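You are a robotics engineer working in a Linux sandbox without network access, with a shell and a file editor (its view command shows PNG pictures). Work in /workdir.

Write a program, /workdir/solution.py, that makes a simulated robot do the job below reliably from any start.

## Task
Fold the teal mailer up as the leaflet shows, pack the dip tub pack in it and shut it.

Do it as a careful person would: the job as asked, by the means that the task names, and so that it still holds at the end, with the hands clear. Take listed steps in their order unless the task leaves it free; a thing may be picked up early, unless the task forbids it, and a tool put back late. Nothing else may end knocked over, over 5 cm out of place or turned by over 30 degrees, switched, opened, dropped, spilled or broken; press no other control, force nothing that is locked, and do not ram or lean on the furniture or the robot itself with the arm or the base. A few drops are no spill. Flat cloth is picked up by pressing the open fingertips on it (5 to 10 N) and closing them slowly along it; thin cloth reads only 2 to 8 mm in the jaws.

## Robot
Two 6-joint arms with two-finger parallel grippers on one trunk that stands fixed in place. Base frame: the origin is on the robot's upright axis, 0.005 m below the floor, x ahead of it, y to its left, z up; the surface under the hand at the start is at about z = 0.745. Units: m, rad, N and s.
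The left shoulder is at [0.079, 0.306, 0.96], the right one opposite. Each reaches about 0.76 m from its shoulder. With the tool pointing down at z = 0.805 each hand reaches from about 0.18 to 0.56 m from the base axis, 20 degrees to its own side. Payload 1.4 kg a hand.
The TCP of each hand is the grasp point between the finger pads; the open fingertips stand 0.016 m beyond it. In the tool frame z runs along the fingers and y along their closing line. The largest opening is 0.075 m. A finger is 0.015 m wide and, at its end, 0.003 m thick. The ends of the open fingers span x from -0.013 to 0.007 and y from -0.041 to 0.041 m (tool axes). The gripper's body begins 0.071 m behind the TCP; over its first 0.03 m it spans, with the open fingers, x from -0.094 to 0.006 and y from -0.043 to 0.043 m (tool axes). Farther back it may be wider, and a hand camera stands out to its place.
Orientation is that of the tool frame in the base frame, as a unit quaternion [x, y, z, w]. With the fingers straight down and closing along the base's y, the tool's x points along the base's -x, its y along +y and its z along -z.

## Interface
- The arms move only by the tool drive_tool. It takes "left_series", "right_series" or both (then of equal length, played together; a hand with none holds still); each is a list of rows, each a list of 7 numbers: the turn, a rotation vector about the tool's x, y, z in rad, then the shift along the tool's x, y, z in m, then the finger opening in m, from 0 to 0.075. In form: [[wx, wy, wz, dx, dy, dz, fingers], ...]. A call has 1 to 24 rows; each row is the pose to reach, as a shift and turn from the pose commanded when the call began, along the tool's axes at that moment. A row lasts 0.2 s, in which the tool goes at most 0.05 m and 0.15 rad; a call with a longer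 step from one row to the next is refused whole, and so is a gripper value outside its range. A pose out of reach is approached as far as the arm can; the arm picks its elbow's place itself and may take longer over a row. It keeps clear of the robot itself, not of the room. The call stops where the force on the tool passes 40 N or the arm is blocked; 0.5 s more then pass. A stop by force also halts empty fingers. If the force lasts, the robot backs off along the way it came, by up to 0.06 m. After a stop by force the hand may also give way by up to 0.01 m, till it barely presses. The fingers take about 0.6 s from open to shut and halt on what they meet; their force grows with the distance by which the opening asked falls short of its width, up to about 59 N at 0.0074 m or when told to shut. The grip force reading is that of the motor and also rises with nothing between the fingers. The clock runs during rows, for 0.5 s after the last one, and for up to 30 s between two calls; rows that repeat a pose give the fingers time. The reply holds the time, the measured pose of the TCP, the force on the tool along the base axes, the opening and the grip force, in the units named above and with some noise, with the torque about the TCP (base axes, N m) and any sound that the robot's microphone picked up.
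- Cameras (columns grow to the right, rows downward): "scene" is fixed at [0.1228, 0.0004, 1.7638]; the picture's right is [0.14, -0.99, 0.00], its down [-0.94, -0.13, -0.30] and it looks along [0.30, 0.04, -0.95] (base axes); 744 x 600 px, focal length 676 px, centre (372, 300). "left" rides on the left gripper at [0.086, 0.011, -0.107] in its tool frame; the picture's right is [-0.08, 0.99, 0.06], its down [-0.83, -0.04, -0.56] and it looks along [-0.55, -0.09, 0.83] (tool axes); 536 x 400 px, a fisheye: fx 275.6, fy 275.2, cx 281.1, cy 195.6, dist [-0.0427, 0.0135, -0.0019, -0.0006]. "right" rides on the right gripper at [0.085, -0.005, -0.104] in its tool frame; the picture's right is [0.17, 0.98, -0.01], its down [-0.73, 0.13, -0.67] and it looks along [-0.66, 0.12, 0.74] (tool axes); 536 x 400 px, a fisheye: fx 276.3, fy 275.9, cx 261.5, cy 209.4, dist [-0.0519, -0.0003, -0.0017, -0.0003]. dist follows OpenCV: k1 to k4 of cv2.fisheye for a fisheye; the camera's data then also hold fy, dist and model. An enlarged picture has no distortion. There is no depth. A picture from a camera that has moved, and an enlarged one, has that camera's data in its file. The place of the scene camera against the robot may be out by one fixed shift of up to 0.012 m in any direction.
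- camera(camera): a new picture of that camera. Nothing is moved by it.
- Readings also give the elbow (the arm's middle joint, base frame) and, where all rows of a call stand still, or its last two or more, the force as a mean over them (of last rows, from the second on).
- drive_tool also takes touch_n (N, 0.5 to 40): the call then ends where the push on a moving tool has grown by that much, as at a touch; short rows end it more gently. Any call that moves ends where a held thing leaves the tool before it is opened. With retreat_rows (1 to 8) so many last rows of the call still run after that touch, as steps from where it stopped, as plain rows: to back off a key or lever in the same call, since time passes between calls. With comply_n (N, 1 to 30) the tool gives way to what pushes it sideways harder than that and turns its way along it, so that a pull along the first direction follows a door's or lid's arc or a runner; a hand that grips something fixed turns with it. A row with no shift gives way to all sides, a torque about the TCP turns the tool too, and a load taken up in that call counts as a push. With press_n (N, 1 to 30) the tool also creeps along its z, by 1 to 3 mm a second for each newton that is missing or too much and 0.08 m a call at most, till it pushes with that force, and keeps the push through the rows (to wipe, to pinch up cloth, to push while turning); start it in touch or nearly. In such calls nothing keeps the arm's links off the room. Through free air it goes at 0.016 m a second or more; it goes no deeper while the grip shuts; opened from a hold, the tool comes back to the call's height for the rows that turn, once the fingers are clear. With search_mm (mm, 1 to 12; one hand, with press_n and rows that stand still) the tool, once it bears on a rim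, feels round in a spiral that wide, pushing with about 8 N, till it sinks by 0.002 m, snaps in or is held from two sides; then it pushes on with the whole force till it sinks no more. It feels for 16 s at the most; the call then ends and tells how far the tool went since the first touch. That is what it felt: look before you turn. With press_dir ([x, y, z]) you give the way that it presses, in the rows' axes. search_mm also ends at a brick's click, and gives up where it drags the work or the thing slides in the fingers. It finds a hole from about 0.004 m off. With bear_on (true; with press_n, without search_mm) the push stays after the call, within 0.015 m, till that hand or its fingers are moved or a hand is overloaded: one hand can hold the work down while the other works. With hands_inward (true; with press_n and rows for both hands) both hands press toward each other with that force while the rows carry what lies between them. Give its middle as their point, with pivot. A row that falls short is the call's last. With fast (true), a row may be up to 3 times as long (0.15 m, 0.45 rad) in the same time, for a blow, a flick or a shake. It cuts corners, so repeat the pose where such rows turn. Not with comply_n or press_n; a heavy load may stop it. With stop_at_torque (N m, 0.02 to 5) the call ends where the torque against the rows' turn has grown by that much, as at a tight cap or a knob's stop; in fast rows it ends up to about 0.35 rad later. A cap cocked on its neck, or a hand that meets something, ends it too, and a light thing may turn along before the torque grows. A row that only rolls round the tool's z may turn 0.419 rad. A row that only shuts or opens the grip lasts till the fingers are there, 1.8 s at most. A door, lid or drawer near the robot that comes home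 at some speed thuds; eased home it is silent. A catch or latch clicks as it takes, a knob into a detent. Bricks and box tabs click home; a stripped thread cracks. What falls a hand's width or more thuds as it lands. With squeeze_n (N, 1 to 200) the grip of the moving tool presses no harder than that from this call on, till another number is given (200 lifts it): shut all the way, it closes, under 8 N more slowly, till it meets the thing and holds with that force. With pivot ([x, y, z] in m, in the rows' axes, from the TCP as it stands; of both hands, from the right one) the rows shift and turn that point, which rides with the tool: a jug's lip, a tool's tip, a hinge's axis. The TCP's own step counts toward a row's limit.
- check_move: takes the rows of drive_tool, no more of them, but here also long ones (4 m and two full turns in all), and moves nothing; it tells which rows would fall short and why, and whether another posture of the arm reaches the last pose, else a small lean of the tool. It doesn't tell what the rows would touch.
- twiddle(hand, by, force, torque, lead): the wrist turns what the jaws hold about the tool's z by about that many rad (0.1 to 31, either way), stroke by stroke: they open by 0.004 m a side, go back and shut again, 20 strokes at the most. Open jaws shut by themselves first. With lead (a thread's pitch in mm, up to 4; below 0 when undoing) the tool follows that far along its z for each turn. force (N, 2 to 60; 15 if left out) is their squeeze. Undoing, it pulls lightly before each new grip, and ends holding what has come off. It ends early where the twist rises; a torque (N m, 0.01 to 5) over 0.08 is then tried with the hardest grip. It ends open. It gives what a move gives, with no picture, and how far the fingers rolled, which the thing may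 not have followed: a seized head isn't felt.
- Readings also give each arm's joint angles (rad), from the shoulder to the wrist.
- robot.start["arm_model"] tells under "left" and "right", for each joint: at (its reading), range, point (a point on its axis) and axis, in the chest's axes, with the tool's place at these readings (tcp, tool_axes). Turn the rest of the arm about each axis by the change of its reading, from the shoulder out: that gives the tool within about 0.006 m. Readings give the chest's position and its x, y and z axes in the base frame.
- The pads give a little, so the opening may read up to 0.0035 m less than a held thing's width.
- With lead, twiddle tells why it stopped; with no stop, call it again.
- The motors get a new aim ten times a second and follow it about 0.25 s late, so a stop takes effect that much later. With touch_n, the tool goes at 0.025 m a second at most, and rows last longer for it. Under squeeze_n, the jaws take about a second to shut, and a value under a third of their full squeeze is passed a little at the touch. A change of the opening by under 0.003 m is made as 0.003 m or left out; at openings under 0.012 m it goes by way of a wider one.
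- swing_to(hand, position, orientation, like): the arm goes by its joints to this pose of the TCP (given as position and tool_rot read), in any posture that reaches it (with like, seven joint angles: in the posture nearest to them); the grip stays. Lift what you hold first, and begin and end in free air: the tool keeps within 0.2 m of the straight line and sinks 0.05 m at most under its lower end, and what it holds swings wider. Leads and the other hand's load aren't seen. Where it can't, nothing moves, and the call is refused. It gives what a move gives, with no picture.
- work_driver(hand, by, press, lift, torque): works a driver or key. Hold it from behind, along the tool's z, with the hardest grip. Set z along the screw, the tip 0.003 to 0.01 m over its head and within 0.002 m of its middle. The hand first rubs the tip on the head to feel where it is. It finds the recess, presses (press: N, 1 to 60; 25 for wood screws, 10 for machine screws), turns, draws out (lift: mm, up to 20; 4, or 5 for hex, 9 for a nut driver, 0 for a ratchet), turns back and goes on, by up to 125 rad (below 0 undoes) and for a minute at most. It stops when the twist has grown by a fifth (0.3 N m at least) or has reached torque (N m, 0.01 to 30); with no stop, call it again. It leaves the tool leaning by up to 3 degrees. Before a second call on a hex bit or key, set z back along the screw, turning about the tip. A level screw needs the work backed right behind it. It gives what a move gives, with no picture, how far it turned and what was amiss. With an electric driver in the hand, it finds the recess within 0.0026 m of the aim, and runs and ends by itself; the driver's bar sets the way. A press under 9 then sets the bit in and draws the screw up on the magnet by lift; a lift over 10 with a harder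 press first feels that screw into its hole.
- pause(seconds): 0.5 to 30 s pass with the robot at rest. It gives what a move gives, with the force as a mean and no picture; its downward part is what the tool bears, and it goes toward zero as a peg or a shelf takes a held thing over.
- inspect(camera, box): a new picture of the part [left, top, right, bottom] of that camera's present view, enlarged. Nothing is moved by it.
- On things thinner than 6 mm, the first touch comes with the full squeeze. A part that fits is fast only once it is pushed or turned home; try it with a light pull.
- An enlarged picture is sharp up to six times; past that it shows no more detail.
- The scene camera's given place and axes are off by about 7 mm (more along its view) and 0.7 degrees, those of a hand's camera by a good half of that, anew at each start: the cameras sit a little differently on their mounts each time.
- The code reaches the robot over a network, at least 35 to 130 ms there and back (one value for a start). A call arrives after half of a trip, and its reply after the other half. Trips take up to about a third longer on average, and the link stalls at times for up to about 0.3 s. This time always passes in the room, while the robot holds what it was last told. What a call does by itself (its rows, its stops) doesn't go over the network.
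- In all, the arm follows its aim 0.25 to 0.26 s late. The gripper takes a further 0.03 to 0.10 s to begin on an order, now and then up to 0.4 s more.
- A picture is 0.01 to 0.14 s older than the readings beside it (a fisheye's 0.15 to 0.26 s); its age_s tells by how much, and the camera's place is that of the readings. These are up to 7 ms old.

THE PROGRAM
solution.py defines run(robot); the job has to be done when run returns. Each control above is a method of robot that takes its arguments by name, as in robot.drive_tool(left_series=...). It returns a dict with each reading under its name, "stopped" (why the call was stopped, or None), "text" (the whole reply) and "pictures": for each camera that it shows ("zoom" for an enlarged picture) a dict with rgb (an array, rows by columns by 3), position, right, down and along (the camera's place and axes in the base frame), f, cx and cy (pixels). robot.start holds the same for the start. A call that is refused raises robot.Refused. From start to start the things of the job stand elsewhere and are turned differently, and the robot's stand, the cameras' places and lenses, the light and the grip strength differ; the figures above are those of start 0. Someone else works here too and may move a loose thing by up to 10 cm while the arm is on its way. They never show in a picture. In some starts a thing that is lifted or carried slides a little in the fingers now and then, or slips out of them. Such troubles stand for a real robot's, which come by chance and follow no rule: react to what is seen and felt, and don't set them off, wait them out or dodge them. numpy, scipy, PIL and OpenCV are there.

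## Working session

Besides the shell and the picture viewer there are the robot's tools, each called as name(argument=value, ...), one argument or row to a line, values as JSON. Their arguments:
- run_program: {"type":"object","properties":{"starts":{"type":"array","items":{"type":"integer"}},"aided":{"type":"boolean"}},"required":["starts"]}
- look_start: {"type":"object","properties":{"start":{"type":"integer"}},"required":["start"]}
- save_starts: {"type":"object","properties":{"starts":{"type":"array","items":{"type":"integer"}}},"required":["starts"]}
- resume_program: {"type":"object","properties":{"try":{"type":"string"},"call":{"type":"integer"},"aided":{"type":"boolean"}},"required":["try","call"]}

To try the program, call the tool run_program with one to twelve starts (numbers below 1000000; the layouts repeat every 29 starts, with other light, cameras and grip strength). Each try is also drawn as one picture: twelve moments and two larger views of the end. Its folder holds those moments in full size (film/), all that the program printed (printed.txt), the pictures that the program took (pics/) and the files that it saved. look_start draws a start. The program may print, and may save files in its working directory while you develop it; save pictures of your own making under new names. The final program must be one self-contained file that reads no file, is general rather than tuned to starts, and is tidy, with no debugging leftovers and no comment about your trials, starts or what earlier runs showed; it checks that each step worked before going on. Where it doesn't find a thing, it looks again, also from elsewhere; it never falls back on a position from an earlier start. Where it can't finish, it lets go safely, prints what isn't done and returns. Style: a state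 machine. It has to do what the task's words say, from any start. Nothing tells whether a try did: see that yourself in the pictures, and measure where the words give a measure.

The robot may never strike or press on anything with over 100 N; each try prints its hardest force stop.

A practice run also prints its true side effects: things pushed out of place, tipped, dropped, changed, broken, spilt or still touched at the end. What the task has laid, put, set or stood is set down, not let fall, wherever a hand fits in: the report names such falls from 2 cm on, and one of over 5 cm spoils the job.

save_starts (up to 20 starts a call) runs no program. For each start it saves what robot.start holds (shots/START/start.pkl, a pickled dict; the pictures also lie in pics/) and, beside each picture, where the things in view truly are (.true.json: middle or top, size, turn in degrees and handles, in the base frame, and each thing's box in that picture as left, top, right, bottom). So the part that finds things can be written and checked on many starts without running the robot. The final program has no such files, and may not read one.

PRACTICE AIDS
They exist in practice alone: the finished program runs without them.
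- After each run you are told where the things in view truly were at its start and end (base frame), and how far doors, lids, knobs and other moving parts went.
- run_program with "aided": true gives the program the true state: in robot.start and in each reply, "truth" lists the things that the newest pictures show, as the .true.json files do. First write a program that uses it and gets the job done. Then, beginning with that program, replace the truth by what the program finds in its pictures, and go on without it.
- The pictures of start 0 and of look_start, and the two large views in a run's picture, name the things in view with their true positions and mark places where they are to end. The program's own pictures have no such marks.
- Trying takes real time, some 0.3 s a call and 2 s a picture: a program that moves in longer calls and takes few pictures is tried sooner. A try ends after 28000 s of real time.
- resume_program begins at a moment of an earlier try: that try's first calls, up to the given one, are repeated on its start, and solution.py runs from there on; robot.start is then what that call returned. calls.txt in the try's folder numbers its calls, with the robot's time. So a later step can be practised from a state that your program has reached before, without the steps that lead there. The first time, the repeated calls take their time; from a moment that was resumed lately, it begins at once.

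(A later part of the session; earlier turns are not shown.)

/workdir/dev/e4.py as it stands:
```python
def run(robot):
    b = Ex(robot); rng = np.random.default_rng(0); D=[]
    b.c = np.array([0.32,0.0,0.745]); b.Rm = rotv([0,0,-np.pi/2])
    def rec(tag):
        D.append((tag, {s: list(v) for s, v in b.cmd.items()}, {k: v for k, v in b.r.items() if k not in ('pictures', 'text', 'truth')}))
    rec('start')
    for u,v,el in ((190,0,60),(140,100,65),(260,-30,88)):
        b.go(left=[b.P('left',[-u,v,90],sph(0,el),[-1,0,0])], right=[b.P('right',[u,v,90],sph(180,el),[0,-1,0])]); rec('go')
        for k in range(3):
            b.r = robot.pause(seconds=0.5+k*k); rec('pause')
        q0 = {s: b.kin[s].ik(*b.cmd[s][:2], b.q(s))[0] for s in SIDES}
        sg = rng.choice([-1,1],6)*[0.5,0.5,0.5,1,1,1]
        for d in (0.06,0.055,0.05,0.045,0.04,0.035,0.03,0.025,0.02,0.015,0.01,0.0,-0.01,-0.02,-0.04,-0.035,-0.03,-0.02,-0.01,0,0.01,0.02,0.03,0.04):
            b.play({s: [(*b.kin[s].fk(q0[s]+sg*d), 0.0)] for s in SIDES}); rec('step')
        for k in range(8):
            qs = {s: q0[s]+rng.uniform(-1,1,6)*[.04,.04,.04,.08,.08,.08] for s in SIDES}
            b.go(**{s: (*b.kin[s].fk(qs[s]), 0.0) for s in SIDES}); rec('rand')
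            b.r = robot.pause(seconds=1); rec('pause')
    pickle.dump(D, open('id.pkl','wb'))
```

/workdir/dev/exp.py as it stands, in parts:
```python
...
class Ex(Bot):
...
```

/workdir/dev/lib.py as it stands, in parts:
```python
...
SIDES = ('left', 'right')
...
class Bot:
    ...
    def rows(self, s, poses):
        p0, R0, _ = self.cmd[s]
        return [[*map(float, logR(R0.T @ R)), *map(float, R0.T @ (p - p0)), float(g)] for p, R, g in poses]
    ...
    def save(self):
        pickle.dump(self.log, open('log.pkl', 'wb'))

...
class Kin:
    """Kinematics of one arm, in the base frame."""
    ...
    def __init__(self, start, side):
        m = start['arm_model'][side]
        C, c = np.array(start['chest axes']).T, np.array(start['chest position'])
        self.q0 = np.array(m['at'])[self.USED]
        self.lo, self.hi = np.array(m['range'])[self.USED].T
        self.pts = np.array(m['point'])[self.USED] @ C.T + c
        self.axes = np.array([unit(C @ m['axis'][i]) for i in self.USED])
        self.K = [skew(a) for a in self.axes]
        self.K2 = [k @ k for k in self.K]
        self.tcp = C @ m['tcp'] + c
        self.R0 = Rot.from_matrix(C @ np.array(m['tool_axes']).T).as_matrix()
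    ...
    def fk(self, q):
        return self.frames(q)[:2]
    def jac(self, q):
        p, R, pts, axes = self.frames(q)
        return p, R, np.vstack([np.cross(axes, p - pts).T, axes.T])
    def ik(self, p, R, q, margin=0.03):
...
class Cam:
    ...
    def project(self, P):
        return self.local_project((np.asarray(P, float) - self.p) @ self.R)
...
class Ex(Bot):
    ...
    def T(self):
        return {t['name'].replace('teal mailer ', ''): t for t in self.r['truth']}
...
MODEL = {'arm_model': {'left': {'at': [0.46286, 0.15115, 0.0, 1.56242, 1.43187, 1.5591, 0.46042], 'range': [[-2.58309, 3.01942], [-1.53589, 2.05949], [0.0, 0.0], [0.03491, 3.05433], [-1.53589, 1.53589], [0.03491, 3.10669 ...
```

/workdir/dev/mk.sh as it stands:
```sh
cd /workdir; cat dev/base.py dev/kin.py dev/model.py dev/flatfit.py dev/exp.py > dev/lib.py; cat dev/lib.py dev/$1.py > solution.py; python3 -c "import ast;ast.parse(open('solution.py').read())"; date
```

run_program(
  starts=[1,34],
  aided=true,
)

```text
start 1: the program crashed; ended at 108 s after 93 calls; force stops 0; side effects: none; picture: runs/008_start1/film.png
truly, at the start (base frame, m): teal mailer middle [0.304, 0.076, 0.737], turned -93.0 degrees; dip tub pack middle [0.604, -0.197, 0.756], turned 151.0 degrees; teal mailer inside top [0.308, 0.076, 0.738], turned -93.0 degrees; teal mailer left outer wall middle [0.311, 0.199, 0.737], turned to -0.0 degrees (shut 90.0, open 0.0); teal mailer left front ear middle [0.234, 0.195, 0.737], turned to -0.0 degrees (shut 90.0, open 0.0); teal mailer left wall top middle [0.313, 0.229, 0.737], turned to 0.0 degrees (shut 90.0, open 0.0); teal mailer left back ear middle [0.387, 0.187, 0.737], turned to 0.0 degrees (shut 90.0, open 0.0); teal mailer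 left inner wall middle [0.314, 0.259, 0.737], turned to 0.0 degrees (shut 90.0, open 0.0); teal mailer front wall middle [0.227, 0.08, 0.737], turned to -0.0 degrees (shut 90.0, open 0.0); teal mailer back wall middle [0.382, 0.072, 0.737], turned to -0.0 degrees (shut 90.0, open 0.0); teal mailer left lid wing middle [0.465, 0.171, 0.737], turned to 0.0 degrees (shut 90.0, open 0.0); teal mailer lid middle [0.459, 0.068, 0.737], turned to -0.0 degrees (shut 90.0, open 0.0); teal mailer right outer wall middle [0.298, -0.047, 0.737], turned to -0.0 degrees (shut 90.0, open 0.0); teal mailer right front ear middle [0.221, -0.035, 0.737], turned to -0.0 degrees (shut 90.0, open 0.0); teal mailer right back ear middle [0.375, -0.043, 0.737], turned to 0.0 degrees (shut 90.0, open 0.0); teal mailer right wall top middle [0.296, -0.077, 0.737], turned to 0.0 degrees (shut 90.0, open 0.0)
truly, at the end (base frame, m): teal mailer middle [0.304, 0.076, 0.737], turned -93.0 degrees; dip tub pack middle [0.604, -0.197, 0.756], turned 151.0 degrees; teal mailer inside top [0.308, 0.076, 0.738], turned -93.0 degrees; teal mailer left inner wall middle [0.314, 0.259, 0.737], turned to 0.0 degrees (shut 90.0, open 0.0); teal mailer left wall top middle [0.313, 0.229, 0.737], turned to 0.0 degrees (shut 90.0, open 0.0); teal mailer left outer wall middle [0.311, 0.199, 0.737], turned to -0.0 degrees (shut 90.0, open 0.0); teal mailer left front ear middle [0.234, 0.195, 0.737], turned to -0.0 degrees (shut 90.0, open 0.0); teal mailer left back ear middle [0.387, 0.187, 0.737], turned to 0.0 degrees (shut 90.0, open 0.0); teal mailer right inner wall middle [0.294, -0.107, 0.737], turned to 0.0 degrees (shut 90.0, open 0.0); teal mailer right wall top middle [0.296, -0.077, 0.737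], turned to 0.0 degrees (shut 90.0, open 0.0); teal mailer front wall middle [0.227, 0.08, 0.737], turned to -0.0 degrees (shut 90.0, open 0.0); teal mailer left lid wing middle [0.465, 0.171, 0.737], turned to 0.0 degrees (shut 90.0, open 0.0); teal mailer back wall middle [0.382, 0.072, 0.737], turned to -0.0 degrees (shut 90.0, open 0.0); teal mailer right outer wall middle [0.298, -0.047, 0.737], turned to -0.0 degrees (shut 90.0, open 0.0); teal mailer right back ear middle [0.375, -0.043, 0.737], turned to 0.0 degrees (shut 90.0, open 0.0); teal mailer right front ear middle [0.221, -0.035, 0.737], turned to -0.0 degrees (shut 90.0, open 0.0)
truly, parts that move: teal mailer left outer wall turns from 90 (shut) to 0 (open) degrees: -0 at the start, -0 to -0 on the way, -0 at the end; teal mailer left front ear turns from 90 (shut) to 0 (open) degrees: -0 at the start, -0 to -0 on the way, -0 at the end; teal mailer left wall top turns from 90 (shut) to 0 (open) degrees: 0 at the start, 0 to 0 on the way, 0 at the end; teal mailer left back ear turns from 90 (shut) to 0 (open) degrees: 0 at the start, 0 to 0 on the way, 0 at the end; teal mailer left inner wall turns from 90 (shut) to 0 (open) degrees: 0 at the start, 0 to 0 on the way, 0 at the end; teal mailer front wall turns from 90 (shut) to 0 (open) degrees: -0 at the start, -0 to -0 on the way, -0 at the end; teal mailer back wall turns from 90 (shut) to 0 (open) degrees: -0 at the start, -0 to -0 on the way, -0 at the end; teal mailer left lid wing turns from 90 (shut) to 0 (open) degrees: 0 at the start, 0 to 0 on the way, 0 at the end
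Traceback (most recent call last):
  File "solution.py", line 337, in run
    b.play({s: [(*b.kin[s].fk(q0[s]+sg*d), 0.0)] for s in SIDES}); rec('step')
    ~~~~~~^^^^^^^^^^^^^^^^^^^^^^^^^^^^^^^^^^^^^^^^^^^^^^^^^^^^^^^
  File "solution.py", line 307, in play
    return super().play(paths, **kw)
           ~~~~~~~~~~~~^^^^^^^^^^^^^
  File "solution.py", line 39, in play
    self.r = self.robot.drive_tool(**a, **kw)
             ~~~~~~~~~~~~~~~~~~~~~^^^^^^^^^^^
Refused: row 1 steps farther than a row can; nothing moved

start 34: the program crashed; ended at 109 s after 93 calls; force stops 0; side effects: none; picture: runs/008_start34/film.png
truly, at the start (base frame, m): teal mailer middle [0.4, 0.217, 0.751], turned -83.0 degrees; dip tub pack middle [0.483, -0.127, 0.77], turned 15.0 degrees; teal mailer inside top [0.404, 0.218, 0.753], turned -83.0 degrees; teal mailer front wall middle [0.316, 0.207, 0.751], turned to 0.0 degrees (shut 90.0, open 0.0); teal mailer left front ear middle [0.302, 0.328, 0.751], turned to -0.0 degrees (shut 90.0, open 0.0); teal mailer left outer wall middle [0.384, 0.346, 0.751], turned to -0.0 degrees (shut 90.0, open 0.0); teal mailer left wall top middle [0.38, 0.378, 0.751], turned to 0.0 degrees (shut 90.0, open 0.0); teal mailer left inner wall middle [0.377, 0.409, 0.751], turned to 0.0 degrees (shut 90.0, open 0.0); teal mailer right front ear middle [0.332, 0.086, 0.751], turned to -0.0 degrees (shut 90.0, open 0.0); teal mailer back wall middle [0.485, 0.227, 0.751], turned to -0.0 degrees (shut 90.0, open 0.0); teal mailer left back ear middle [0.469, 0.348, 0.751], turned to 0.0 degrees (shut 90.0, open 0.0); teal mailer right outer wall middle [0.416, 0.088, 0.751], turned to -0.0 degrees (shut 90.0, open 0.0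); teal mailer right wall top middle [0.42, 0.056, 0.751], turned to 0.0 degrees (shut 90.0, open 0.0); teal mailer right back ear middle [0.498, 0.106, 0.751], turned to 0.0 degrees (shut 90.0, open 0.0); teal mailer right inner wall middle [0.424, 0.025, 0.751], turned to 0.0 degrees (shut 90.0, open 0.0); teal mailer lid middle [0.568, 0.238, 0.751], turned to -0.0 degrees (shut 90.0, open 0.0)
truly, at the end (base frame, m): teal mailer middle [0.4, 0.217, 0.751], turned -83.0 degrees; dip tub pack middle [0.483, -0.127, 0.77], turned 15.0 degrees; teal mailer inside top [0.404, 0.218, 0.753], turned -83.0 degrees; teal mailer front wall middle [0.316, 0.207, 0.751], turned to 0.0 degrees (shut 90.0, open 0.0); teal mailer left front ear middle [0.302, 0.328, 0.751], turned to -0.0 degrees (shut 90.0, open 0.0); teal mailer left outer wall middle [0.384, 0.346, 0.751], turned to -0.0 degrees (shut 90.0, open 0.0); teal mailer left wall top middle [0.38, 0.378, 0.751], turned to 0.0 degrees (shut 90.0, open 0.0); teal mailer right front ear middle [0.332, 0.086, 0.751], turned to -0.0 degrees (shut 90.0, open 0.0); teal mailer left inner wall middle [0.377, 0.409, 0.751], turned to 0.0 degrees (shut 90.0, open 0.0); teal mailer back wall middle [0.485, 0.227, 0.751], turned to -0.0 degrees (shut 90.0, open 0.0); teal mailer left back ear middle [0.469, 0.348, 0.751], turned to 0.0 degrees (shut 90.0, open 0.0); teal mailer right outer wall middle [0.416, 0.088, 0.751], turned to -0.0 degrees (shut 90.0, open 0.0); teal mailer right wall top middle [0.42, 0.056, 0.751], turned to 0.0 degrees (shut 90.0, open 0.0); teal mailer right back ear middle [0.498, 0.106, 0.751], turned to 0.0 degrees (shut 90.0, open 0.0); teal mailer right inner wall middle [0.424, 0.025, 0.751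], turned to 0.0 degrees (shut 90.0, open 0.0); teal mailer lid middle [0.568, 0.238, 0.751], turned to -0.0 degrees (shut 90.0, open 0.0)
truly, parts that move: teal mailer front wall turns from 90 (shut) to 0 (open) degrees: 0 at the start, 0 to 0 on the way, 0 at the end; teal mailer left front ear turns from 90 (shut) to 0 (open) degrees: -0 at the start, -0 to -0 on the way, -0 at the end; teal mailer left outer wall turns from 90 (shut) to 0 (open) degrees: -0 at the start, -0 to -0 on the way, -0 at the end; teal mailer left wall top turns from 90 (shut) to 0 (open) degrees: 0 at the start, 0 to 0 on the way, 0 at the end; teal mailer left inner wall turns from 90 (shut) to 0 (open) degrees: 0 at the start, 0 to 0 on the way, 0 at the end; teal mailer right front ear turns from 90 (shut) to 0 (open) degrees: -0 at the start, -0 to -0 on the way, -0 at the end; teal mailer back wall turns from 90 (shut) to 0 (open) degrees: -0 at the start, -0 to -0 on the way, -0 at the end; teal mailer left back ear turns from 90 (shut) to 0 (open) degrees: 0 at the start, 0 to 0 on the way, 0 at the end
Traceback (most recent call last):
  File "solution.py", line 337, in run
    b.play({s: [(*b.kin[s].fk(q0[s]+sg*d), 0.0)] for s in SIDES}); rec('step')
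    ~~~~~~^^^^^^^^^^^^^^^^^^^^^^^^^^^^^^^^^^^^^^^^^^^^^^^^^^^^^^^
  File "solution.py", line 307, in play
    return super().play(paths, **kw)
           ~~~~~~~~~~~~^^^^^^^^^^^^^
  File "solution.py", line 39, in play
    self.r = self.robot.drive_tool(**a, **kw)
             ~~~~~~~~~~~~~~~~~~~~~^^^^^^^^^^^
Refused: row 1 steps farther than a row can; nothing moved
```

```bash
cd /workdir; cat >> dev/exp.py <<'E'

def run(robot):
    import traceback
    b = Ex(robot)
    try:
        main(b, robot)
    except Exception as e:
        print('ERR', repr(e), [f.lineno for f in traceback.extract_tb(e.__traceback__)], traceback.extract_tb(e.__traceback__)[1].line)
    b.save()
E
sed -i 's/^def run(robot):/def main(b, robot):/; s/b = Ex(robot); //; s/D=\[\]/D=b.log/; s/b.play({s: \[(\*b.kin\[s\].fk(q0\[s\]+sg\*d), 0.0)\] for s in SIDES})/b.go(**{s: (*b.kin[s].fk(q0[s]+sg*d), 0.0) for s in SIDES})/; /pickle.dump/d' dev/e4.py; sh dev/mk.sh e4
```

```text
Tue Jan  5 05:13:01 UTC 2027
```

run_program(
  starts=[1],
  aided=true,
)

```text
start 1: the program ran to its end; ended at 145 s after 132 calls; force stops 0; side effects: none; picture: runs/009_start1/film.png
truly, at the start (base frame, m): teal mailer middle [0.304, 0.076, 0.737], turned -93.0 degrees; dip tub pack middle [0.604, -0.197, 0.756], turned 151.0 degrees; teal mailer inside top [0.308, 0.076, 0.738], turned -93.0 degrees; teal mailer left outer wall middle [0.311, 0.199, 0.737], turned to -0.0 degrees (shut 90.0, open 0.0); teal mailer left front ear middle [0.234, 0.195, 0.737], turned to -0.0 degrees (shut 90.0, open 0.0); teal mailer left wall top middle [0.313, 0.229, 0.737], turned to 0.0 degrees (shut 90.0, open 0.0); teal mailer left back ear middle [0.387, 0.187, 0.737], turned to 0.0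 degrees (shut 90.0, open 0.0); teal mailer left inner wall middle [0.314, 0.259, 0.737], turned to 0.0 degrees (shut 90.0, open 0.0); teal mailer front wall middle [0.227, 0.08, 0.737], turned to -0.0 degrees (shut 90.0, open 0.0); teal mailer back wall middle [0.382, 0.072, 0.737], turned to -0.0 degrees (shut 90.0, open 0.0); teal mailer left lid wing middle [0.465, 0.171, 0.737], turned to 0.0 degrees (shut 90.0, open 0.0); teal mailer lid middle [0.459, 0.068, 0.737], turned to -0.0 degrees (shut 90.0, open 0.0); teal mailer right outer wall middle [0.298, -0.047, 0.737], turned to -0.0 degrees (shut 90.0, open 0.0); teal mailer right front ear middle [0.221, -0.035, 0.737], turned to -0.0 degrees (shut 90.0, open 0.0); teal mailer right back ear middle [0.375, -0.043, 0.737], turned to 0.0 degrees (shut 90.0, open 0.0); teal mailer right wall top middle [0.296, -0.077, 0.737], turned to 0.0 degrees (shut 90.0, open 0.0)
truly, at the end (base frame, m): teal mailer middle [0.304, 0.076, 0.737], turned -93.0 degrees; dip tub pack middle [0.604, -0.197, 0.756], turned 151.0 degrees; teal mailer inside top [0.308, 0.076, 0.738], turned -93.0 degrees; teal mailer left inner wall middle [0.314, 0.259, 0.737], turned to 0.0 degrees (shut 90.0, open 0.0); teal mailer left wall top middle [0.313, 0.229, 0.737], turned to 0.0 degrees (shut 90.0, open 0.0); teal mailer left outer wall middle [0.311, 0.199, 0.737], turned to -0.0 degrees (shut 90.0, open 0.0); teal mailer left front ear middle [0.234, 0.195, 0.737], turned to -0.0 degrees (shut 90.0, open 0.0); teal mailer left back ear middle [0.387, 0.187, 0.737], turned to 0.0 degrees (shut 90.0, open 0.0); teal mailer right inner wall middle [0.294, -0.107, 0.737], turned to 0.0 degrees (shut 90.0, open 0.0); teal mailer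 front wall middle [0.227, 0.08, 0.737], turned to -0.0 degrees (shut 90.0, open 0.0); teal mailer right wall top middle [0.296, -0.077, 0.737], turned to 0.0 degrees (shut 90.0, open 0.0); teal mailer left lid wing middle [0.465, 0.171, 0.737], turned to 0.0 degrees (shut 90.0, open 0.0); teal mailer back wall middle [0.382, 0.072, 0.737], turned to -0.0 degrees (shut 90.0, open 0.0); teal mailer right outer wall middle [0.298, -0.047, 0.737], turned to -0.0 degrees (shut 90.0, open 0.0); teal mailer right back ear middle [0.375, -0.043, 0.737], turned to 0.0 degrees (shut 90.0, open 0.0); teal mailer right front ear middle [0.221, -0.035, 0.737], turned to -0.0 degrees (shut 90.0, open 0.0)
truly, parts that move: teal mailer left outer wall turns from 90 (shut) to 0 (open) degrees: -0 at the start, -0 to -0 on the way, -0 at the end; teal mailer left front ear turns from 90 (shut) to 0 (open) degrees: -0 at the start, -0 to -0 on the way, -0 at the end; teal mailer left wall top turns from 90 (shut) to 0 (open) degrees: 0 at the start, 0 to 0 on the way, 0 at the end; teal mailer left back ear turns from 90 (shut) to 0 (open) degrees: 0 at the start, 0 to 0 on the way, 0 at the end; teal mailer left inner wall turns from 90 (shut) to 0 (open) degrees: 0 at the start, 0 to 0 on the way, 0 at the end; teal mailer front wall turns from 90 (shut) to 0 (open) degrees: -0 at the start, -0 to -0 on the way, -0 at the end; teal mailer back wall turns from 90 (shut) to 0 (open) degrees: -0 at the start, -0 to -0 on the way, -0 at the end; teal mailer left lid wing turns from 90 (shut) to 0 (open) degrees: 0 at the start, 0 to 0 on the way, 0 at the end
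```

```bash
cd /workdir; cat > /tmp/a.py <<'E'
import sys,time; sys.path.insert(0,'dev')
from lib import *
D=pickle.load(open('runs/009_start1/log.pkl','rb'))
for s in SIDES:
    k=Kin(MODEL,s); E=[];TAU=[];Q=[]
    for tag,cmd,r in D:
        q=np.array(r[s+'_joint angles'])[Kin.USED]
        qc=k.ik(cmd[s][0],cmd[s][1],q)[0]
        J=k.jac(q)[2]; tau=-J.T@np.r_[r.get(s+'_mean force',r[s+'_force']),r[s+'_moment']]
        E.append(qc-q);TAU.append(tau);Q.append(q)
    E,TAU,Q=map(np.array,(E,TAU,Q))
    for j in range(6): print(s,j,np.polyfit(E[:,j],TAU[:,j],1), (np.percentile(E[1:,j],[2,15,50,85,98])*1000).round())
    if s=='right':
        for i in range(46): print(D[i][0],(E[i]*1000).round().astype(int),((Q[i]-Q[i-1])*1000).round().astype(int))
E
python3 /tmp/a.py
```

```text
left 0 [32.8274 -0.0002] [-9. -7.  2.  7. 10.]
left 1 [ 5.9342 -0.0458] [-20. -14.   1.  12.  21.]
left 2 [60.6962  0.1682] [-22. -17.  -3.   8.  15.]
left 3 [12.4279 -0.0229] [-20. -12.   1.  13.  20.]
left 4 [-0.4281 -0.0237] [-22. -16.  -5.  15.  21.]
left 5 [3.0956 0.0077] [-21. -13.   1.   9.  15.]
right 0 [24.5226 -0.0442] [-6. -4.  0.  6.  8.]
right 1 [ 4.6166 -0.0515] [-29. -19.  -1.  12.  21.]
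right 2 [56.731  -0.0142] [-20. -12.  -1.  13.  18.]
right 3 [-2.3852  0.0017] [-20. -15.  -3.  12.  20.]
right 4 [ 2.0483 -0.0103] [-23. -17.   1.  15.  23.]
right 5 [3.741  0.0075] [-19. -11.   3.  10.  16.]
start [-1  1  0  1  0 -1] [-628  -96 -524  577   49 -641]
go [  3   7  18 -13 -15  10] [ 602  206  454 -691 -531  641]
pause [  3   7  18 -13 -15  10] [0 0 0 0 0 0]
pause [  3   7  18 -13 -15  10] [0 0 0 0 0 0]
pause [  3   7  18 -13 -15  10] [0 0 0 0 0 0]
step [  3  13  15 -14 -21 -15] [ 30  24  33 -59 -54 -35]
step [  3  11  12  -7 -15  -1] [-2  0  0 -2 -1 -9]
step [  0   8  10  -2 -10   4] [0 0 0 0 0 0]
step [-2  6  7  3 -5  5] [0 0 0 0 0 4]
step [-1  3  5  8  0  8] [-4  0  0  0  0  2]
step [-3  1  2 13  4  8] [0 0 0 0 1 5]
step [-3 -2  0 13  9  8] [-3  0  0  5  0  5]
step [-5 -4 -3 11 12  8] [0 0 0 7 2 5]
step [-6 -7 -5  7 13  7] [-2  0  0  9  4  6]
step [-6 -9 -8  7 15  9] [-2  0  0  5  3  3]
step [ -6 -12 -10   8  15  12] [-3  0  0  4  5  2]
step [ -4 -17 -15  13  18  12] [-7  0  0  5  7 10]
step [ -7 -22 -12   9  16  10] [-2  0 -8 14 12 12]
step [ -5 -22 -15  10  19   9] [-7 -5 -2  9  7 11]
step [ -5 -20 -14  13  18  13] [-10 -12 -11  17  21  16]
step [ -3 -17 -12   4   6   1] [1 0 0 4 7 7]
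step [ -1 -15  -9  -1   2  -4] [ 0  0  0  0 -1  0]
step [  0 -10  -4  -9  -8 -12] [ 4  0  0 -2  0 -2]
step [  5  -5   1 -10 -18 -15] [ 0  0  0 -9  0 -7]
step [  7   0   6 -11 -19 -11] [  3   0   0  -9  -9 -14]
step [  6   3  11 -18 -18  -9] [  6   2   0  -3 -11 -12]
step [  6   8  10 -12 -20 -10] [  5   0   6 -16  -8  -9]
step [  4  13   8 -12 -21 -10] [  7   0   7 -10  -9 -10]
step [  4  15  12 -16 -21 -11] [  5   3   1  -6 -10  -9]
rand [  7  14 -12  12 -17  10] [ 12   7 -36  70 -39  56]
pause [  7  14 -12   8 -17   7] [0 0 0 4 0 3]
rand [ -1   2  16 -19  13   9] [-57   0  24 -12  26  40]
pause [ -1   2  16 -19  13   9] [0 0 0 0 0 0]
rand [  4  -8 -11 -20  26  -3] [ 43  -2   0 -20  68   2]
pause [  4  -8  -9 -19  12  -3] [ 0  0 -2 -1 14  0]
rand [  7 -19  14 -23   3 -14] [ 11 -12   2 -60   0 -12]
pause [  7 -19  14 -15   3  -9] [ 0  0  0 -8  0 -5]
rand [  1 -19 -15  14 -28 -21] [  -2    0  -17   22  -71 -100]
pause [  3 -19 -11   5 -17  -7] [ -2   0  -4   9 -11 -14]
rand [-3 11 10  4 25 13] [-49   2  49   7  79  46]
pause [-3 11 10  4 16 10] [0 0 0 0 9 3]
rand [  5   3  -1   0 -17  11] [23  0  0  0 -2 33]
pause [  5   3  -1   0 -17   9] [0 0 0 0 0 2]
rand [  4  15  13 -17  12   7] [ 30  24   0 -26   9  30]
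pause [  4  15  13 -15  11   6] [ 0  0  0 -2  1  1]
go [  6  22 -11  30  13  10] [ 113  285 -555  164   16   89]
```

```bash
cd /workdir
cat > dev/base.py <<'E'
import pickle
import numpy as np
import cv2
from scipy.spatial.transform import Rotation as Rot
np.set_printoptions(precision=4, suppress=True, linewidth=200)
SIDES = ('left', 'right')

def unit(v):
    v = np.asarray(v, float)
    return v / np.linalg.norm(v)

def rotv(v):
    return Rot.from_rotvec(v).as_matrix()

def logR(R):
    return Rot.from_matrix(R).as_rotvec()

def tool_frame(z, x):
    z = unit(z)
    x = unit(np.asarray(x, float) - z * np.dot(x, z))
    return np.column_stack([x, np.cross(z, x), z])
E
cat > dev/exp.py <<'E'

TIP = np.array([0.001, 0, 0.016])
KP = np.array([80, 80, 80, 10, 10, 10.])
BAND = np.array([5.5, 17, 12, 12, 17, 10]) / 1000
SHORT = {'front wall':'F','back wall':'B','lid':'lid','left outer wall':'Lo','left wall top':'Lt','left inner wall':'Li','left front ear':'Lfe','left back ear':'Lbe','left lid wing':'Lw',
 'right outer wall':'Ro','right wall top':'Rt','right inner wall':'Ri','right front ear':'Rfe','right back ear':'Rbe','right lid wing':'Rw'}
def sph(az, el):
    """direction: az from +u toward +v, el below the horizontal"""
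    az, el = np.radians([az, el])
    return np.array([np.cos(az) * np.cos(el), np.sin(az) * np.cos(el), -np.sin(el)])
def fmt(v, n=1):
    return '[' + ' '.join(f'{x:.{n}f}' for x in v) + ']'

class Arm:
    def __init__(self, side, r):
        self.side, self.kin = side, Kin(MODEL, side)
        self.dp = np.array({'left': [0, 0.005, -0.002], 'right': [0, 0.0015, -0.0025]}[side])
        self.dR = rotv(np.radians({'left': [-0.8, 0.5, 2.0], 'right': [-0.6, -1.8, 2.3]}[side]))
        self.read(r)
        self.qc = self.q.copy(); self.cmd = self.kin.fk(self.qc)
        self.way = np.zeros(6)
        self.goal = [*self.true(), min(0.075, r[side + '_grip_width']), np.zeros(3)]
    def read(self, r):
        self.q = np.array(r[self.side + '_joint angles'])[Kin.USED]
    def true(self):
        p, R = self.kin.fk(self.q)
        return p + self.dp + self.dR @ R @ TIP, self.dR @ R
    def force(self):
        J = self.kin.jac(self.q)[2][:3]
        w = 1 / (KP * BAND)
        return np.linalg.lstsq(J.T * w[:, None], KP * (self.qc - self.q - self.way * BAND) * w, rcond=None)[0]
    def commands(self, path):
        q, out = self.q, []
        for p, R, g, F in path:
            qn, e = self.kin.ik(p - R @ TIP - self.dp, self.dR.T @ R, q, 0.03)
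            if e > 0.001:
                raise RuntimeError(f'unreachable {self.side} {p} {qn}')
            push = self.kin.jac(qn)[2][:3].T @ F / KP
            dq = qn - q
            self.way = np.where(np.abs(dq) > 0.0012, np.sign(dq), self.way * 0.8)
            q = qn
            out.append((np.clip(q + self.way * BAND + push, self.kin.lo + 0.01, self.kin.hi - 0.01), g))
        return out

class Ex:
    def __init__(self, robot, dims=(0.192, 0.1025, 0.0538)):
        self.robot, self.r, self.log, self.calls = robot, robot.start, [], 0
        self.arm = {s: Arm(s, self.r) for s in SIDES}
        self.L, self.W, self.H = self.dims = dims
        self.frame()
    def call(self, name, **kw):
        self.calls += 1
        return getattr(self.robot, name)(**kw)
    def T(self):
        return {t['name'].replace('teal mailer ', ''): t for t in self.r['truth']}
    def frame(self):
        m = self.T().get('teal mailer')
        if m: self.c, self.Rm = np.array(m['centre']), rotv([0, 0, np.radians(m['yaw'])])
    def P(self, tip=None, z=None, x=None, g=None, F=(0, 0, 0), at=(0, 0, 0)):
        R = None if z is None else self.Rm @ tool_frame(z, x)
        return None if tip is None else self.c + self.Rm @ (np.array(tip, float) / 1000) - (0 if R is None else R @ np.array(at) / 1000), R, None if g is None else g / 1000, self.Rm @ np.array(F, float)
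    def tip(self, s):
        return self.Rm.T @ (self.arm[s].true()[0] - self.c) * 1000
    def go(self, step=0.03, settle=0, **goals):
        cmds = {}
        for s, ws in goals.items():
            arm = self.arm[s]; cur = arm.goal; path = []
            for w in (ws if isinstance(ws, list) else [ws]):
                w = [cur[i] if w[i] is None else w[i] for i in range(4)]
                r = logR(cur[1].T @ w[1])
                n = int(max(1, np.ceil(np.linalg.norm(w[0] - cur[0]) / step), np.ceil(np.linalg.norm(r) / 0.1), np.ceil(np.linalg.norm(w[3] - cur[3]) / 2.5)))
                path += [(cur[0] + (w[0] - cur[0]) * t, cur[1] @ rotv(r * t), cur[2] + (w[2] - cur[2]) * t, cur[3] + (w[3] - cur[3]) * t) for t in np.arange(1, n + 1) / n]
                cur = w
            cmds[s] = arm.commands(path); arm.goal = cur
        n = max(map(len, cmds.values())) + 1
        cmds = {s: v + [v[-1]] * (n - len(v)) for s, v in cmds.items()}
        for i in range(0, n, 24):
            a = {}
            for s, v in cmds.items():
                arm = self.arm[s]; p0, R0 = arm.cmd; rows = []
                for q, g in v[i:i + 24]:
                    p, R = arm.cmd = arm.kin.fk(q); arm.qc = q
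                    rows.append([*map(float, logR(R0.T @ R)), *map(float, R0.T @ (p - p0)), float(np.clip(g, 0, 0.075))])
                a[s + '_series'] = rows
            self.r = self.call('drive_tool', **a)
            for arm in self.arm.values(): arm.read(self.r)
            for k, v in self.r.items():
                if not k.startswith(('left', 'right', 'chest')) and k not in ('stopped', 'text', 'clock', 'truth', 'pictures'): print('  >>', k, v)
            if self.r['stopped']:
                raise RuntimeError('STOP ' + self.r['stopped'])
        for _ in range(settle):
            bad = {s: tuple(self.arm[s].goal) for s in goals if np.linalg.norm(self.arm[s].true()[0] - self.arm[s].goal[0]) > 0.001}
            if bad: self.go(**bad)
    def wait(self, s):
        self.r = self.call('pause', seconds=s)
    def st(self, tag='', sides=SIDES):
        T = self.T(); m = T.get('teal mailer')
        out = f"{tag} t={self.r['clock']:.0f} "
        for s in sides:
            a = self.arm[s]
            out += f"{s[0]}{fmt(self.tip(s))} e{fmt(self.Rm.T @ (a.true()[0] - a.goal[0]) * 1000, 0)} F{fmt(self.Rm.T @ a.force())} "
        if m: out += f"m{fmt(self.Rm.T @ (np.array(m['centre']) - self.c) * 1000, 0)}{m['yaw']:.0f}/{m['tilt']} "
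        out += ' '.join(f"{SHORT.get(n, n)}={T[n]['now']:.0f}" for n in sorted(T) if 'now' in T[n] and abs(T[n]['now']) > 0.5)
        print(out)
    def pic(self, cam, box=None, tag=''):
        r = self.call('camera', camera=cam) if box is None else self.call('inspect', camera=cam, box=[int(b) for b in box])
        pic = r['pictures'][cam if box is None else 'zoom']
        self.r['truth'] = r.get('truth')
        self.log.append(dict(tag=tag, cam=cam, pic=pic, truth=r.get('truth'), r={k: v for k, v in self.r.items() if k not in ('pictures', 'text', 'truth')}))
        return Cam(pic)
    def zoom(self, rad=0.2, at=(0, 0.03, 0.03)):
        if not hasattr(self, 'scene'):
            self.scene = self.pic('scene'); self.scene.rgb = None; self.log.pop()
        uv = self.scene.project(self.c + self.Rm @ at); d = rad * self.scene.f[0] / np.linalg.norm(self.c - self.scene.p)
        self.pic('scene', np.r_[np.maximum(uv - [d, d * .8], 0), np.minimum(uv + [d, d * .8], [744, 600])])
    def mark(self, name):
        d = {k: v for k, v in self.__dict__.items() if k not in ('robot', 'r', 'log', 'arm', 'scene')}
        pickle.dump((d, {s: {k: v for k, v in a.__dict__.items() if k != 'kin'} for s, a in self.arm.items()}), open(f'mark_{name}.pkl', 'wb'))
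        print('MARK', name, self.calls)

def run(robot):
    import traceback
    b = Ex(robot)
    if STATE:
        d, arms = pickle.loads(STATE); b.__dict__.update(d)
        for s in SIDES: b.arm[s].__dict__.update(arms[s])
    try:
        main(b, b.L * 500, b.W * 500, b.H * 1000)
    except Exception as e:
        print('ERR', repr(e), [f.lineno for f in traceback.extract_tb(e.__traceback__)], traceback.extract_tb(e.__traceback__)[1].line)
    pickle.dump(b.log, open('log.pkl', 'wb'))
E
python3 - <<'E'
import pickle
s=pickle.load(open('/workdir/shots/1/start.pkl','rb'))
open('/workdir/dev/exp.py','a').write('\nMODEL = '+repr({k:s[k] for k in ('arm_model','chest axes','chest position')})+'\n')
E
cat > dev/mk.sh <<'E'
cd /workdir; cat dev/base.py dev/kin.py dev/model.py dev/flatfit.py dev/exp.py > dev/lib.py; cat dev/lib.py dev/$1.py > solution.py
python3 -c "
import ast,sys
open('solution.py','a').write('\nSTATE = '+(repr(open('$2','rb').read()) if '$2' else 'None')+'\n')
ast.parse(open('solution.py').read())"; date
E
cat > dev/e3.py <<'E'
def main(b, a, w, H):
    P = b.P
    zl, xl = sph(0,75), [-1,0,0]
    zr, xr = sph(180,72), [0,-1,0]
    end = a+2*H+5.4
    b.go(left=P([-40,0,40],zl,xl,0), right=P([end+15,0,40],zr,xr,0)); b.st()
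    b.go(left=P([-40,0,8]), right=P([end+12,0,5])); b.st()
    b.go(step=.003,left=P([-40,0,0],F=[0,0,-7]), right=P([end+12,0,-2],F=[0,0,-1.5])); b.st(); print(b.r['left_force'],b.r['right_force'])
    b.go(step=.003,right=[P([end+1,0,-2],F=[0,0,-1.5]),P([end,0,-2],F=[-2.5,0,-1])]); b.st(); print(b.r['left_force'],b.r['right_force'])
    b.pic('right')
    r = end-a
    for ang in (1,2,4,8,12,16,20,30,45,60,75,90):
        t = np.radians(ang); rr = r-np.clip(ang-8,0,20)*1.0
        b.go(step=0.004,right=P([a+rr*np.cos(t),0,rr*np.sin(t)-1.5],F=[-2*(ang<13),0,0])); b.st(f'a{ang}',['right'])
        if ang in (8,45,90): b.pic('right'); b.pic('left')
    b.go(right=P([a+100,0,130])); b.st('rel',[])
    for s in (1,3,10):
        b.wait(s); b.st('wait',[])
    b.zoom(.25)
E
sh dev/mk.sh e3
```

```text
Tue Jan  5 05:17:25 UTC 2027
```

run_program(
  starts=[1],
  aided=true,
)

```text
start 1: the program ran to its end; ended at 45 s after 29 calls; force stops 0; side effects: tub mailer is still touched; picture: runs/010_start1/film.png
truly, at the start (base frame, m): teal mailer middle [0.304, 0.076, 0.737], turned -93.0 degrees; dip tub pack middle [0.604, -0.197, 0.756], turned 151.0 degrees; teal mailer inside top [0.308, 0.076, 0.738], turned -93.0 degrees; teal mailer left outer wall middle [0.311, 0.199, 0.737], turned to -0.0 degrees (shut 90.0, open 0.0); teal mailer left front ear middle [0.234, 0.195, 0.737], turned to -0.0 degrees (shut 90.0, open 0.0); teal mailer left wall top middle [0.313, 0.229, 0.737], turned to 0.0 degrees (shut 90.0, open 0.0); teal mailer left back ear middle [0.387, 0.187, 0.737], turned to 0.0 degrees (shut 90.0, open 0.0); teal mailer left inner wall middle [0.314, 0.259, 0.737], turned to 0.0 degrees (shut 90.0, open 0.0);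 teal mailer front wall middle [0.227, 0.08, 0.737], turned to -0.0 degrees (shut 90.0, open 0.0); teal mailer back wall middle [0.382, 0.072, 0.737], turned to -0.0 degrees (shut 90.0, open 0.0); teal mailer left lid wing middle [0.465, 0.171, 0.737], turned to 0.0 degrees (shut 90.0, open 0.0); teal mailer lid middle [0.459, 0.068, 0.737], turned to -0.0 degrees (shut 90.0, open 0.0); teal mailer right outer wall middle [0.298, -0.047, 0.737], turned to -0.0 degrees (shut 90.0, open 0.0); teal mailer right front ear middle [0.221, -0.035, 0.737], turned to -0.0 degrees (shut 90.0, open 0.0); teal mailer right back ear middle [0.375, -0.043, 0.737], turned to 0.0 degrees (shut 90.0, open 0.0); teal mailer right wall top middle [0.296, -0.077, 0.737], turned to 0.0 degrees (shut 90.0, open 0.0)
truly, at the end (base frame, m): teal mailer middle [0.304, 0.076, 0.737], turned -93.0 degrees; dip tub pack middle [0.604, -0.197, 0.756], turned 151.0 degrees; teal mailer inside top [0.308, 0.076, 0.738], turned -93.0 degrees; teal mailer left outer wall middle [0.311, 0.199, 0.737], turned to 0.0 degrees (shut 90.0, open 0.0); teal mailer front wall middle [0.227, 0.08, 0.737], turned to 0.0 degrees (shut 90.0, open 0.0); teal mailer back wall middle [0.382, 0.072, 0.737], turned to 0.0 degrees (shut 90.0, open 0.0); teal mailer left front ear middle [0.234, 0.195, 0.737], turned to 0.0 degrees (shut 90.0, open 0.0); teal mailer left back ear middle [0.387, 0.187, 0.737], turned to 0.0 degrees (shut 90.0, open 0.0); teal mailer left wall top middle [0.313, 0.229, 0.737], turned to -0.0 degrees (shut 90.0, open 0.0); teal mailer left inner wall middle [0.314, 0.259, 0.737], turned to -0.0 degrees (shut 90.0, open 0.0); teal mailer right inner wall middle [0.294, -0.107, 0.737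], turned to 0.0 degrees (shut 90.0, open 0.0); teal mailer right wall top middle [0.296, -0.077, 0.737], turned to -0.0 degrees (shut 90.0, open 0.0); teal mailer right outer wall middle [0.298, -0.047, 0.737], turned to -0.0 degrees (shut 90.0, open 0.0); teal mailer lid middle [0.459, 0.067, 0.737], turned to -0.0 degrees (shut 90.0, open 0.0); teal mailer left lid wing middle [0.465, 0.171, 0.737], turned to 0.0 degrees (shut 90.0, open 0.0); teal mailer right front ear middle [0.221, -0.035, 0.737], turned to -0.0 degrees (shut 90.0, open 0.0)
truly, parts that move: teal mailer left outer wall turns from 90 (shut) to 0 (open) degrees: -0 at the start, -0 to -0 on the way, 0 at the end; teal mailer left front ear turns from 90 (shut) to 0 (open) degrees: -0 at the start, -0 to -0 on the way, 0 at the end; teal mailer left wall top turns from 90 (shut) to 0 (open) degrees: 0 at the start, 0 to 0 on the way, -0 at the end; teal mailer left back ear turns from 90 (shut) to 0 (open) degrees: 0 at the start, 0 to 0 on the way, 0 at the end; teal mailer left inner wall turns from 90 (shut) to 0 (open) degrees: 0 at the start, 0 to 0 on the way, -0 at the end; teal mailer front wall turns from 90 (shut) to 0 (open) degrees: -0 at the start, -0 to -0 on the way, 0 at the end; teal mailer back wall turns from 90 (shut) to 0 (open) degrees: -0 at the start, -0 to -0 on the way, 0 at the end; teal mailer left lid wing turns from 90 (shut) to 0 (open) degrees: 0 at the start, 0 to 0 on the way, 0 at the end
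 t=4 l[-40.5 -2.9 39.2] e[-1 -3 -1] F[-0.0 0.4 -0.0] r[223.9 -2.2 37.8] e[-0 -2 -2] F[0.6 0.3 1.2] m[0 0 0]-93/0 
 t=5 l[-43.2 -3.1 6.7] e[-3 -3 -1] F[0.3 0.1 0.9] r[222.1 -4.6 2.5] e[1 -5 -3] F[0.7 0.5 1.6] m[0 0 0]-93/0 
 t=7 l[-43.5 -3.9 -0.2] e[-4 -4 -0] F[0.5 0.3 -7.6] r[223.0 -0.7 -2.7] e[2 -1 -1] F[-0.7 -0.1 -2.3] m[0 0 0]-93/0 
[0.7, 0.2, 10.6] [-1.5, -0.8, 4.1]
 t=9 l[-43.5 -3.9 -0.2] e[-4 -4 -0] F[0.5 0.3 -7.6] r[206.2 -0.8 -1.0] e[-3 -1 1] F[-0.9 0.5 1.3] m[0 0 0]-93/0 
[1.5, 0.8, 12.4] [-3.1, -2.2, 1.8]
a1 t=10 r[206.5 2.0 1.0] e[-2 2 1] F[-1.4 0.0 0.4] m[0 0 0]-93/0 
a2 t=11 r[206.7 1.5 2.7] e[-2 1 0] F[-1.1 -0.1 1.1] m[0 0 0]-93/0 
a4 t=12 r[205.9 4.7 6.6] e[-3 5 0] F[-1.3 -0.6 0.6] m[0 0 0]-93/0 
a8 t=13 r[202.8 5.6 14.7] e[-5 6 1] F[-0.5 -0.3 1.2] m[0 0 0]-93/0 
a12 t=14 r[198.0 3.1 21.3] e[-5 3 0] F[-0.4 0.0 1.4] m[0 0 0]-93/0 
a16 t=16 r[196.6 -1.9 25.5] e[-0 -2 -2] F[0.9 0.5 1.8] m[0 0 0]-93/0 
a20 t=17 r[191.9 -1.9 31.6] e[1 -2 -1] F[0.1 -0.0 0.4] m[0 0 0]-93/0 
a30 t=19 r[176.9 -2.3 43.5] e[0 -2 -1] F[0.3 0.4 0.3] m[0 0 0]-93/0 
a45 t=21 r[162.7 -1.7 62.0] e[1 -2 -2] F[0.1 0.0 0.2] m[0 0 0]-93/0 
a60 t=23 r[142.8 -3.3 75.2] e[0 -3 -4] F[0.8 0.5 1.4] m[0 0 0]-93/0 
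a75 t=26 r[121.7 -0.7 86.8] e[2 -1 -2] F[0.0 -0.1 0.5] m[0 0 0]-93/0 
a90 t=28 r[98.1 -1.0 89.8] e[2 -1 -2] F[0.1 -0.1 0.9] m[0 0 0]-93/0 
rel t=29 m[0 0 0]-93/0 
wait t=31 m[0 0 0]-93/0 
wait t=34 m[0 0 0]-93/0 
wait t=45 m[0 0 0]-93/0
```

```bash
cd /workdir; cat > /tmp/a.py <<'E'
import sys,time; sys.path.insert(0,'dev')
from lib import *
D=pickle.load(open('runs/009_start1/log.pkl','rb'))
for s in SIDES:
    k=Kin(MODEL,s); E=[];Q=[]
    for tag,cmd,r in D:
        q=np.array(r[s+'_joint angles'])[Kin.USED]
        qc=k.ik(cmd[s][0],cmd[s][1],q)[0]
        E.append(qc-q);Q.append(q)
    E,Q=map(np.array,(E,Q))
    for blk in range(3):
        idx=[i for i in range(1+44*blk,45+44*blk) if D[i][0]=='step']
        out=''
        for j in range(6):
            up=[E[i,j] for i in idx if Q[i,j]-Q[i-1,j]>0.0025]; dn=[E[i,j] for i in idx if Q[i,j]-Q[i-1,j]<-0.0025]
            out+=' | b%5.1f d%5.1f s%3.1f'%((np.median(up)+np.median(dn))*500,(np.median(up)-np.median(dn))*500,(np.std(up)+np.std(dn))*500)
        print(s[0],Q[idx[0]].round(2),out)
L=pickle.load(open('runs/010_start1/log.pkl','rb'))
cv2.imwrite('view/a.jpg',cv2.resize(L[0]['pic']['rgb'][60:260,130:400,::-1],None,fx=3.5,fy=3.5,interpolation=cv2.INTER_CUBIC))
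E
python3 /tmp/a.py
```

```text
l [ 0.27  0.11  2.29  0.61  1.03 -1.38]  | b -0.7 d  5.5 s4.0 | b -0.7 d 11.3 s0.9 | b -6.6 d 13.5 s2.2 | b  0.2 d  8.3 s3.6 | b -2.1 d 15.5 s2.7 | b -3.4 d 11.0 s3.4
l [ 0.33  0.49  1.73  0.74  1.13 -1.27]  | b  1.1 d  6.2 s2.2 | b -1.8 d 18.0 s0.0 | b -5.2 d 12.0 s2.5 | b  2.9 d 10.5 s4.5 | b -1.6 d 13.7 s2.9 | b -2.1 d  8.0 s3.0
l [ 0.38  0.04  2.35  0.82  1.59 -1.29]  | b -1.9 d  7.0 s3.3 | b -3.0 d 12.0 s1.7 | b -2.8 d 10.5 s2.2 | b  0.7 d  9.5 s2.3 | b  1.3 d 12.5 s3.4 | b -2.2 d  9.8 s2.5
r [0.07 0.32 2.14 0.65 1.   0.05]  | b  0.2 d  4.2 s1.9 | b -3.1 d 17.5 s1.0 | b -1.6 d 11.5 s2.0 | b -0.8 d 10.7 s2.8 | b -2.8 d 18.0 s2.5 | b -1.4 d  9.2 s3.6
r [0.16 0.64 1.56 0.81 1.1  0.21]  | b  2.1 d  4.8 s0.5 | b -3.1 d 22.5 s0.0 | b -2.2 d 11.0 s2.8 | b -2.6 d 12.2 s4.2 | b -0.9 d 16.2 s3.0 | b -0.9 d  9.5 s3.0
r [0.13 0.19 2.18 0.87 1.56 0.1 ]  | b  1.4 d  5.0 s1.9 | b -2.8 d 16.0 s0.0 | b -0.1 d 12.5 s1.9 | b -1.6 d 11.5 s2.0 | b  0.7 d 13.8 s3.0 | b -0.8 d  9.5 s2.5
```

View /workdir/view/a.jpg

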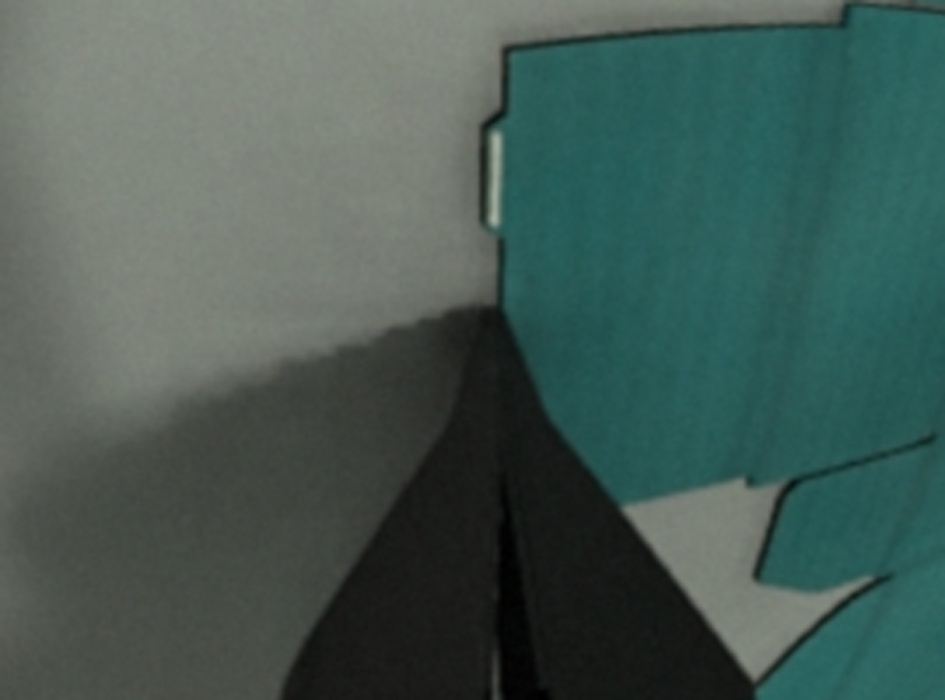

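```bash
cd /workdir; python3 - <<'E'
s=open('dev/exp.py').read()
s=s.replace("BAND = np.array([5.5, 17, 12, 12, 17, 10]) / 1000","BIAS = np.array([0, -2.5, -3, 0, -1, -1.5]) / 1000\ndef band(q):\n    return np.array([5, 11 + 16 * max(0, np.sin(q[1])), 11, 10, 14, 9]) / 1000")
s=s.replace("w = 1 / (KP * BAND)","w = 1 / (KP * band(self.q))").replace("self.q - self.way * BAND)","self.q - BIAS - self.way * band(self.q))").replace("q + self.way * BAND + push","q + BIAS + self.way * band(q) + push")
s=s.replace("self.way = np.where(np.abs(dq) > 0.0012, np.sign(dq), self.way * 0.8)\n            q = qn","moves = (np.abs(dq) > 0.002) | (dq * self.way > 0)\n            self.way = np.where(moves, np.sign(dq), self.way)\n            q = np.where(moves, qn, q)")
s=s.replace("np.clip(q + BIAS","np.clip(qn + BIAS")
open('dev/exp.py','w').write(s)
E
cat > dev/e3.py <<'E'
def main(b, a, w, H):
    P = b.P
    zl, xl = sph(0,75), [-1,0,0]
    end = a+2*H+2
    b.go(left=[P([-40,0,40],zl,xl,0),P([-40,0,8])])
    b.go(step=.003,left=P([-40,0,0],F=[0,0,-10]))
    for el,f,g,off in ((85,3,0,0),(72,3,0,0),(85,6,0,0),(72,6,0,0),(45,4,30,15),(30,4,30,15)):
        zr, xr = sph(180,el), [0,-1,0]
        R = tool_frame(zr,xr); at = np.array([0,-off*np.sign(R[2,1]),0]); o = -R@at
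        b.go(right=[P(o+[end+25,0,40],zr,xr,g),P(o+[end+8,0,5])])
        b.go(step=.003,right=P(o+[end+8,0,-2.5],F=[0,0,-2])); print('---',el,f,g,fmt(b.tip('right')-o))
        b.go(step=.003,right=[P(o+[end,0,-2.5],F=[-1,0,-2]),P(F=[-f,0,-2])]); b.st('push',['right'])
        b.pic('right')
        e = b.tip('right')
        for h in (2,6,14):
            b.go(step=0.002,right=P(e+[0,0,h],F=[-f,0,0])); b.st(f'h{h}',['right'])
        b.go(right=P(e+[15,0,14])); b.st('rel',[])
E
sh dev/mk.sh e3
```

```text
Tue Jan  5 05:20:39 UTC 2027
```

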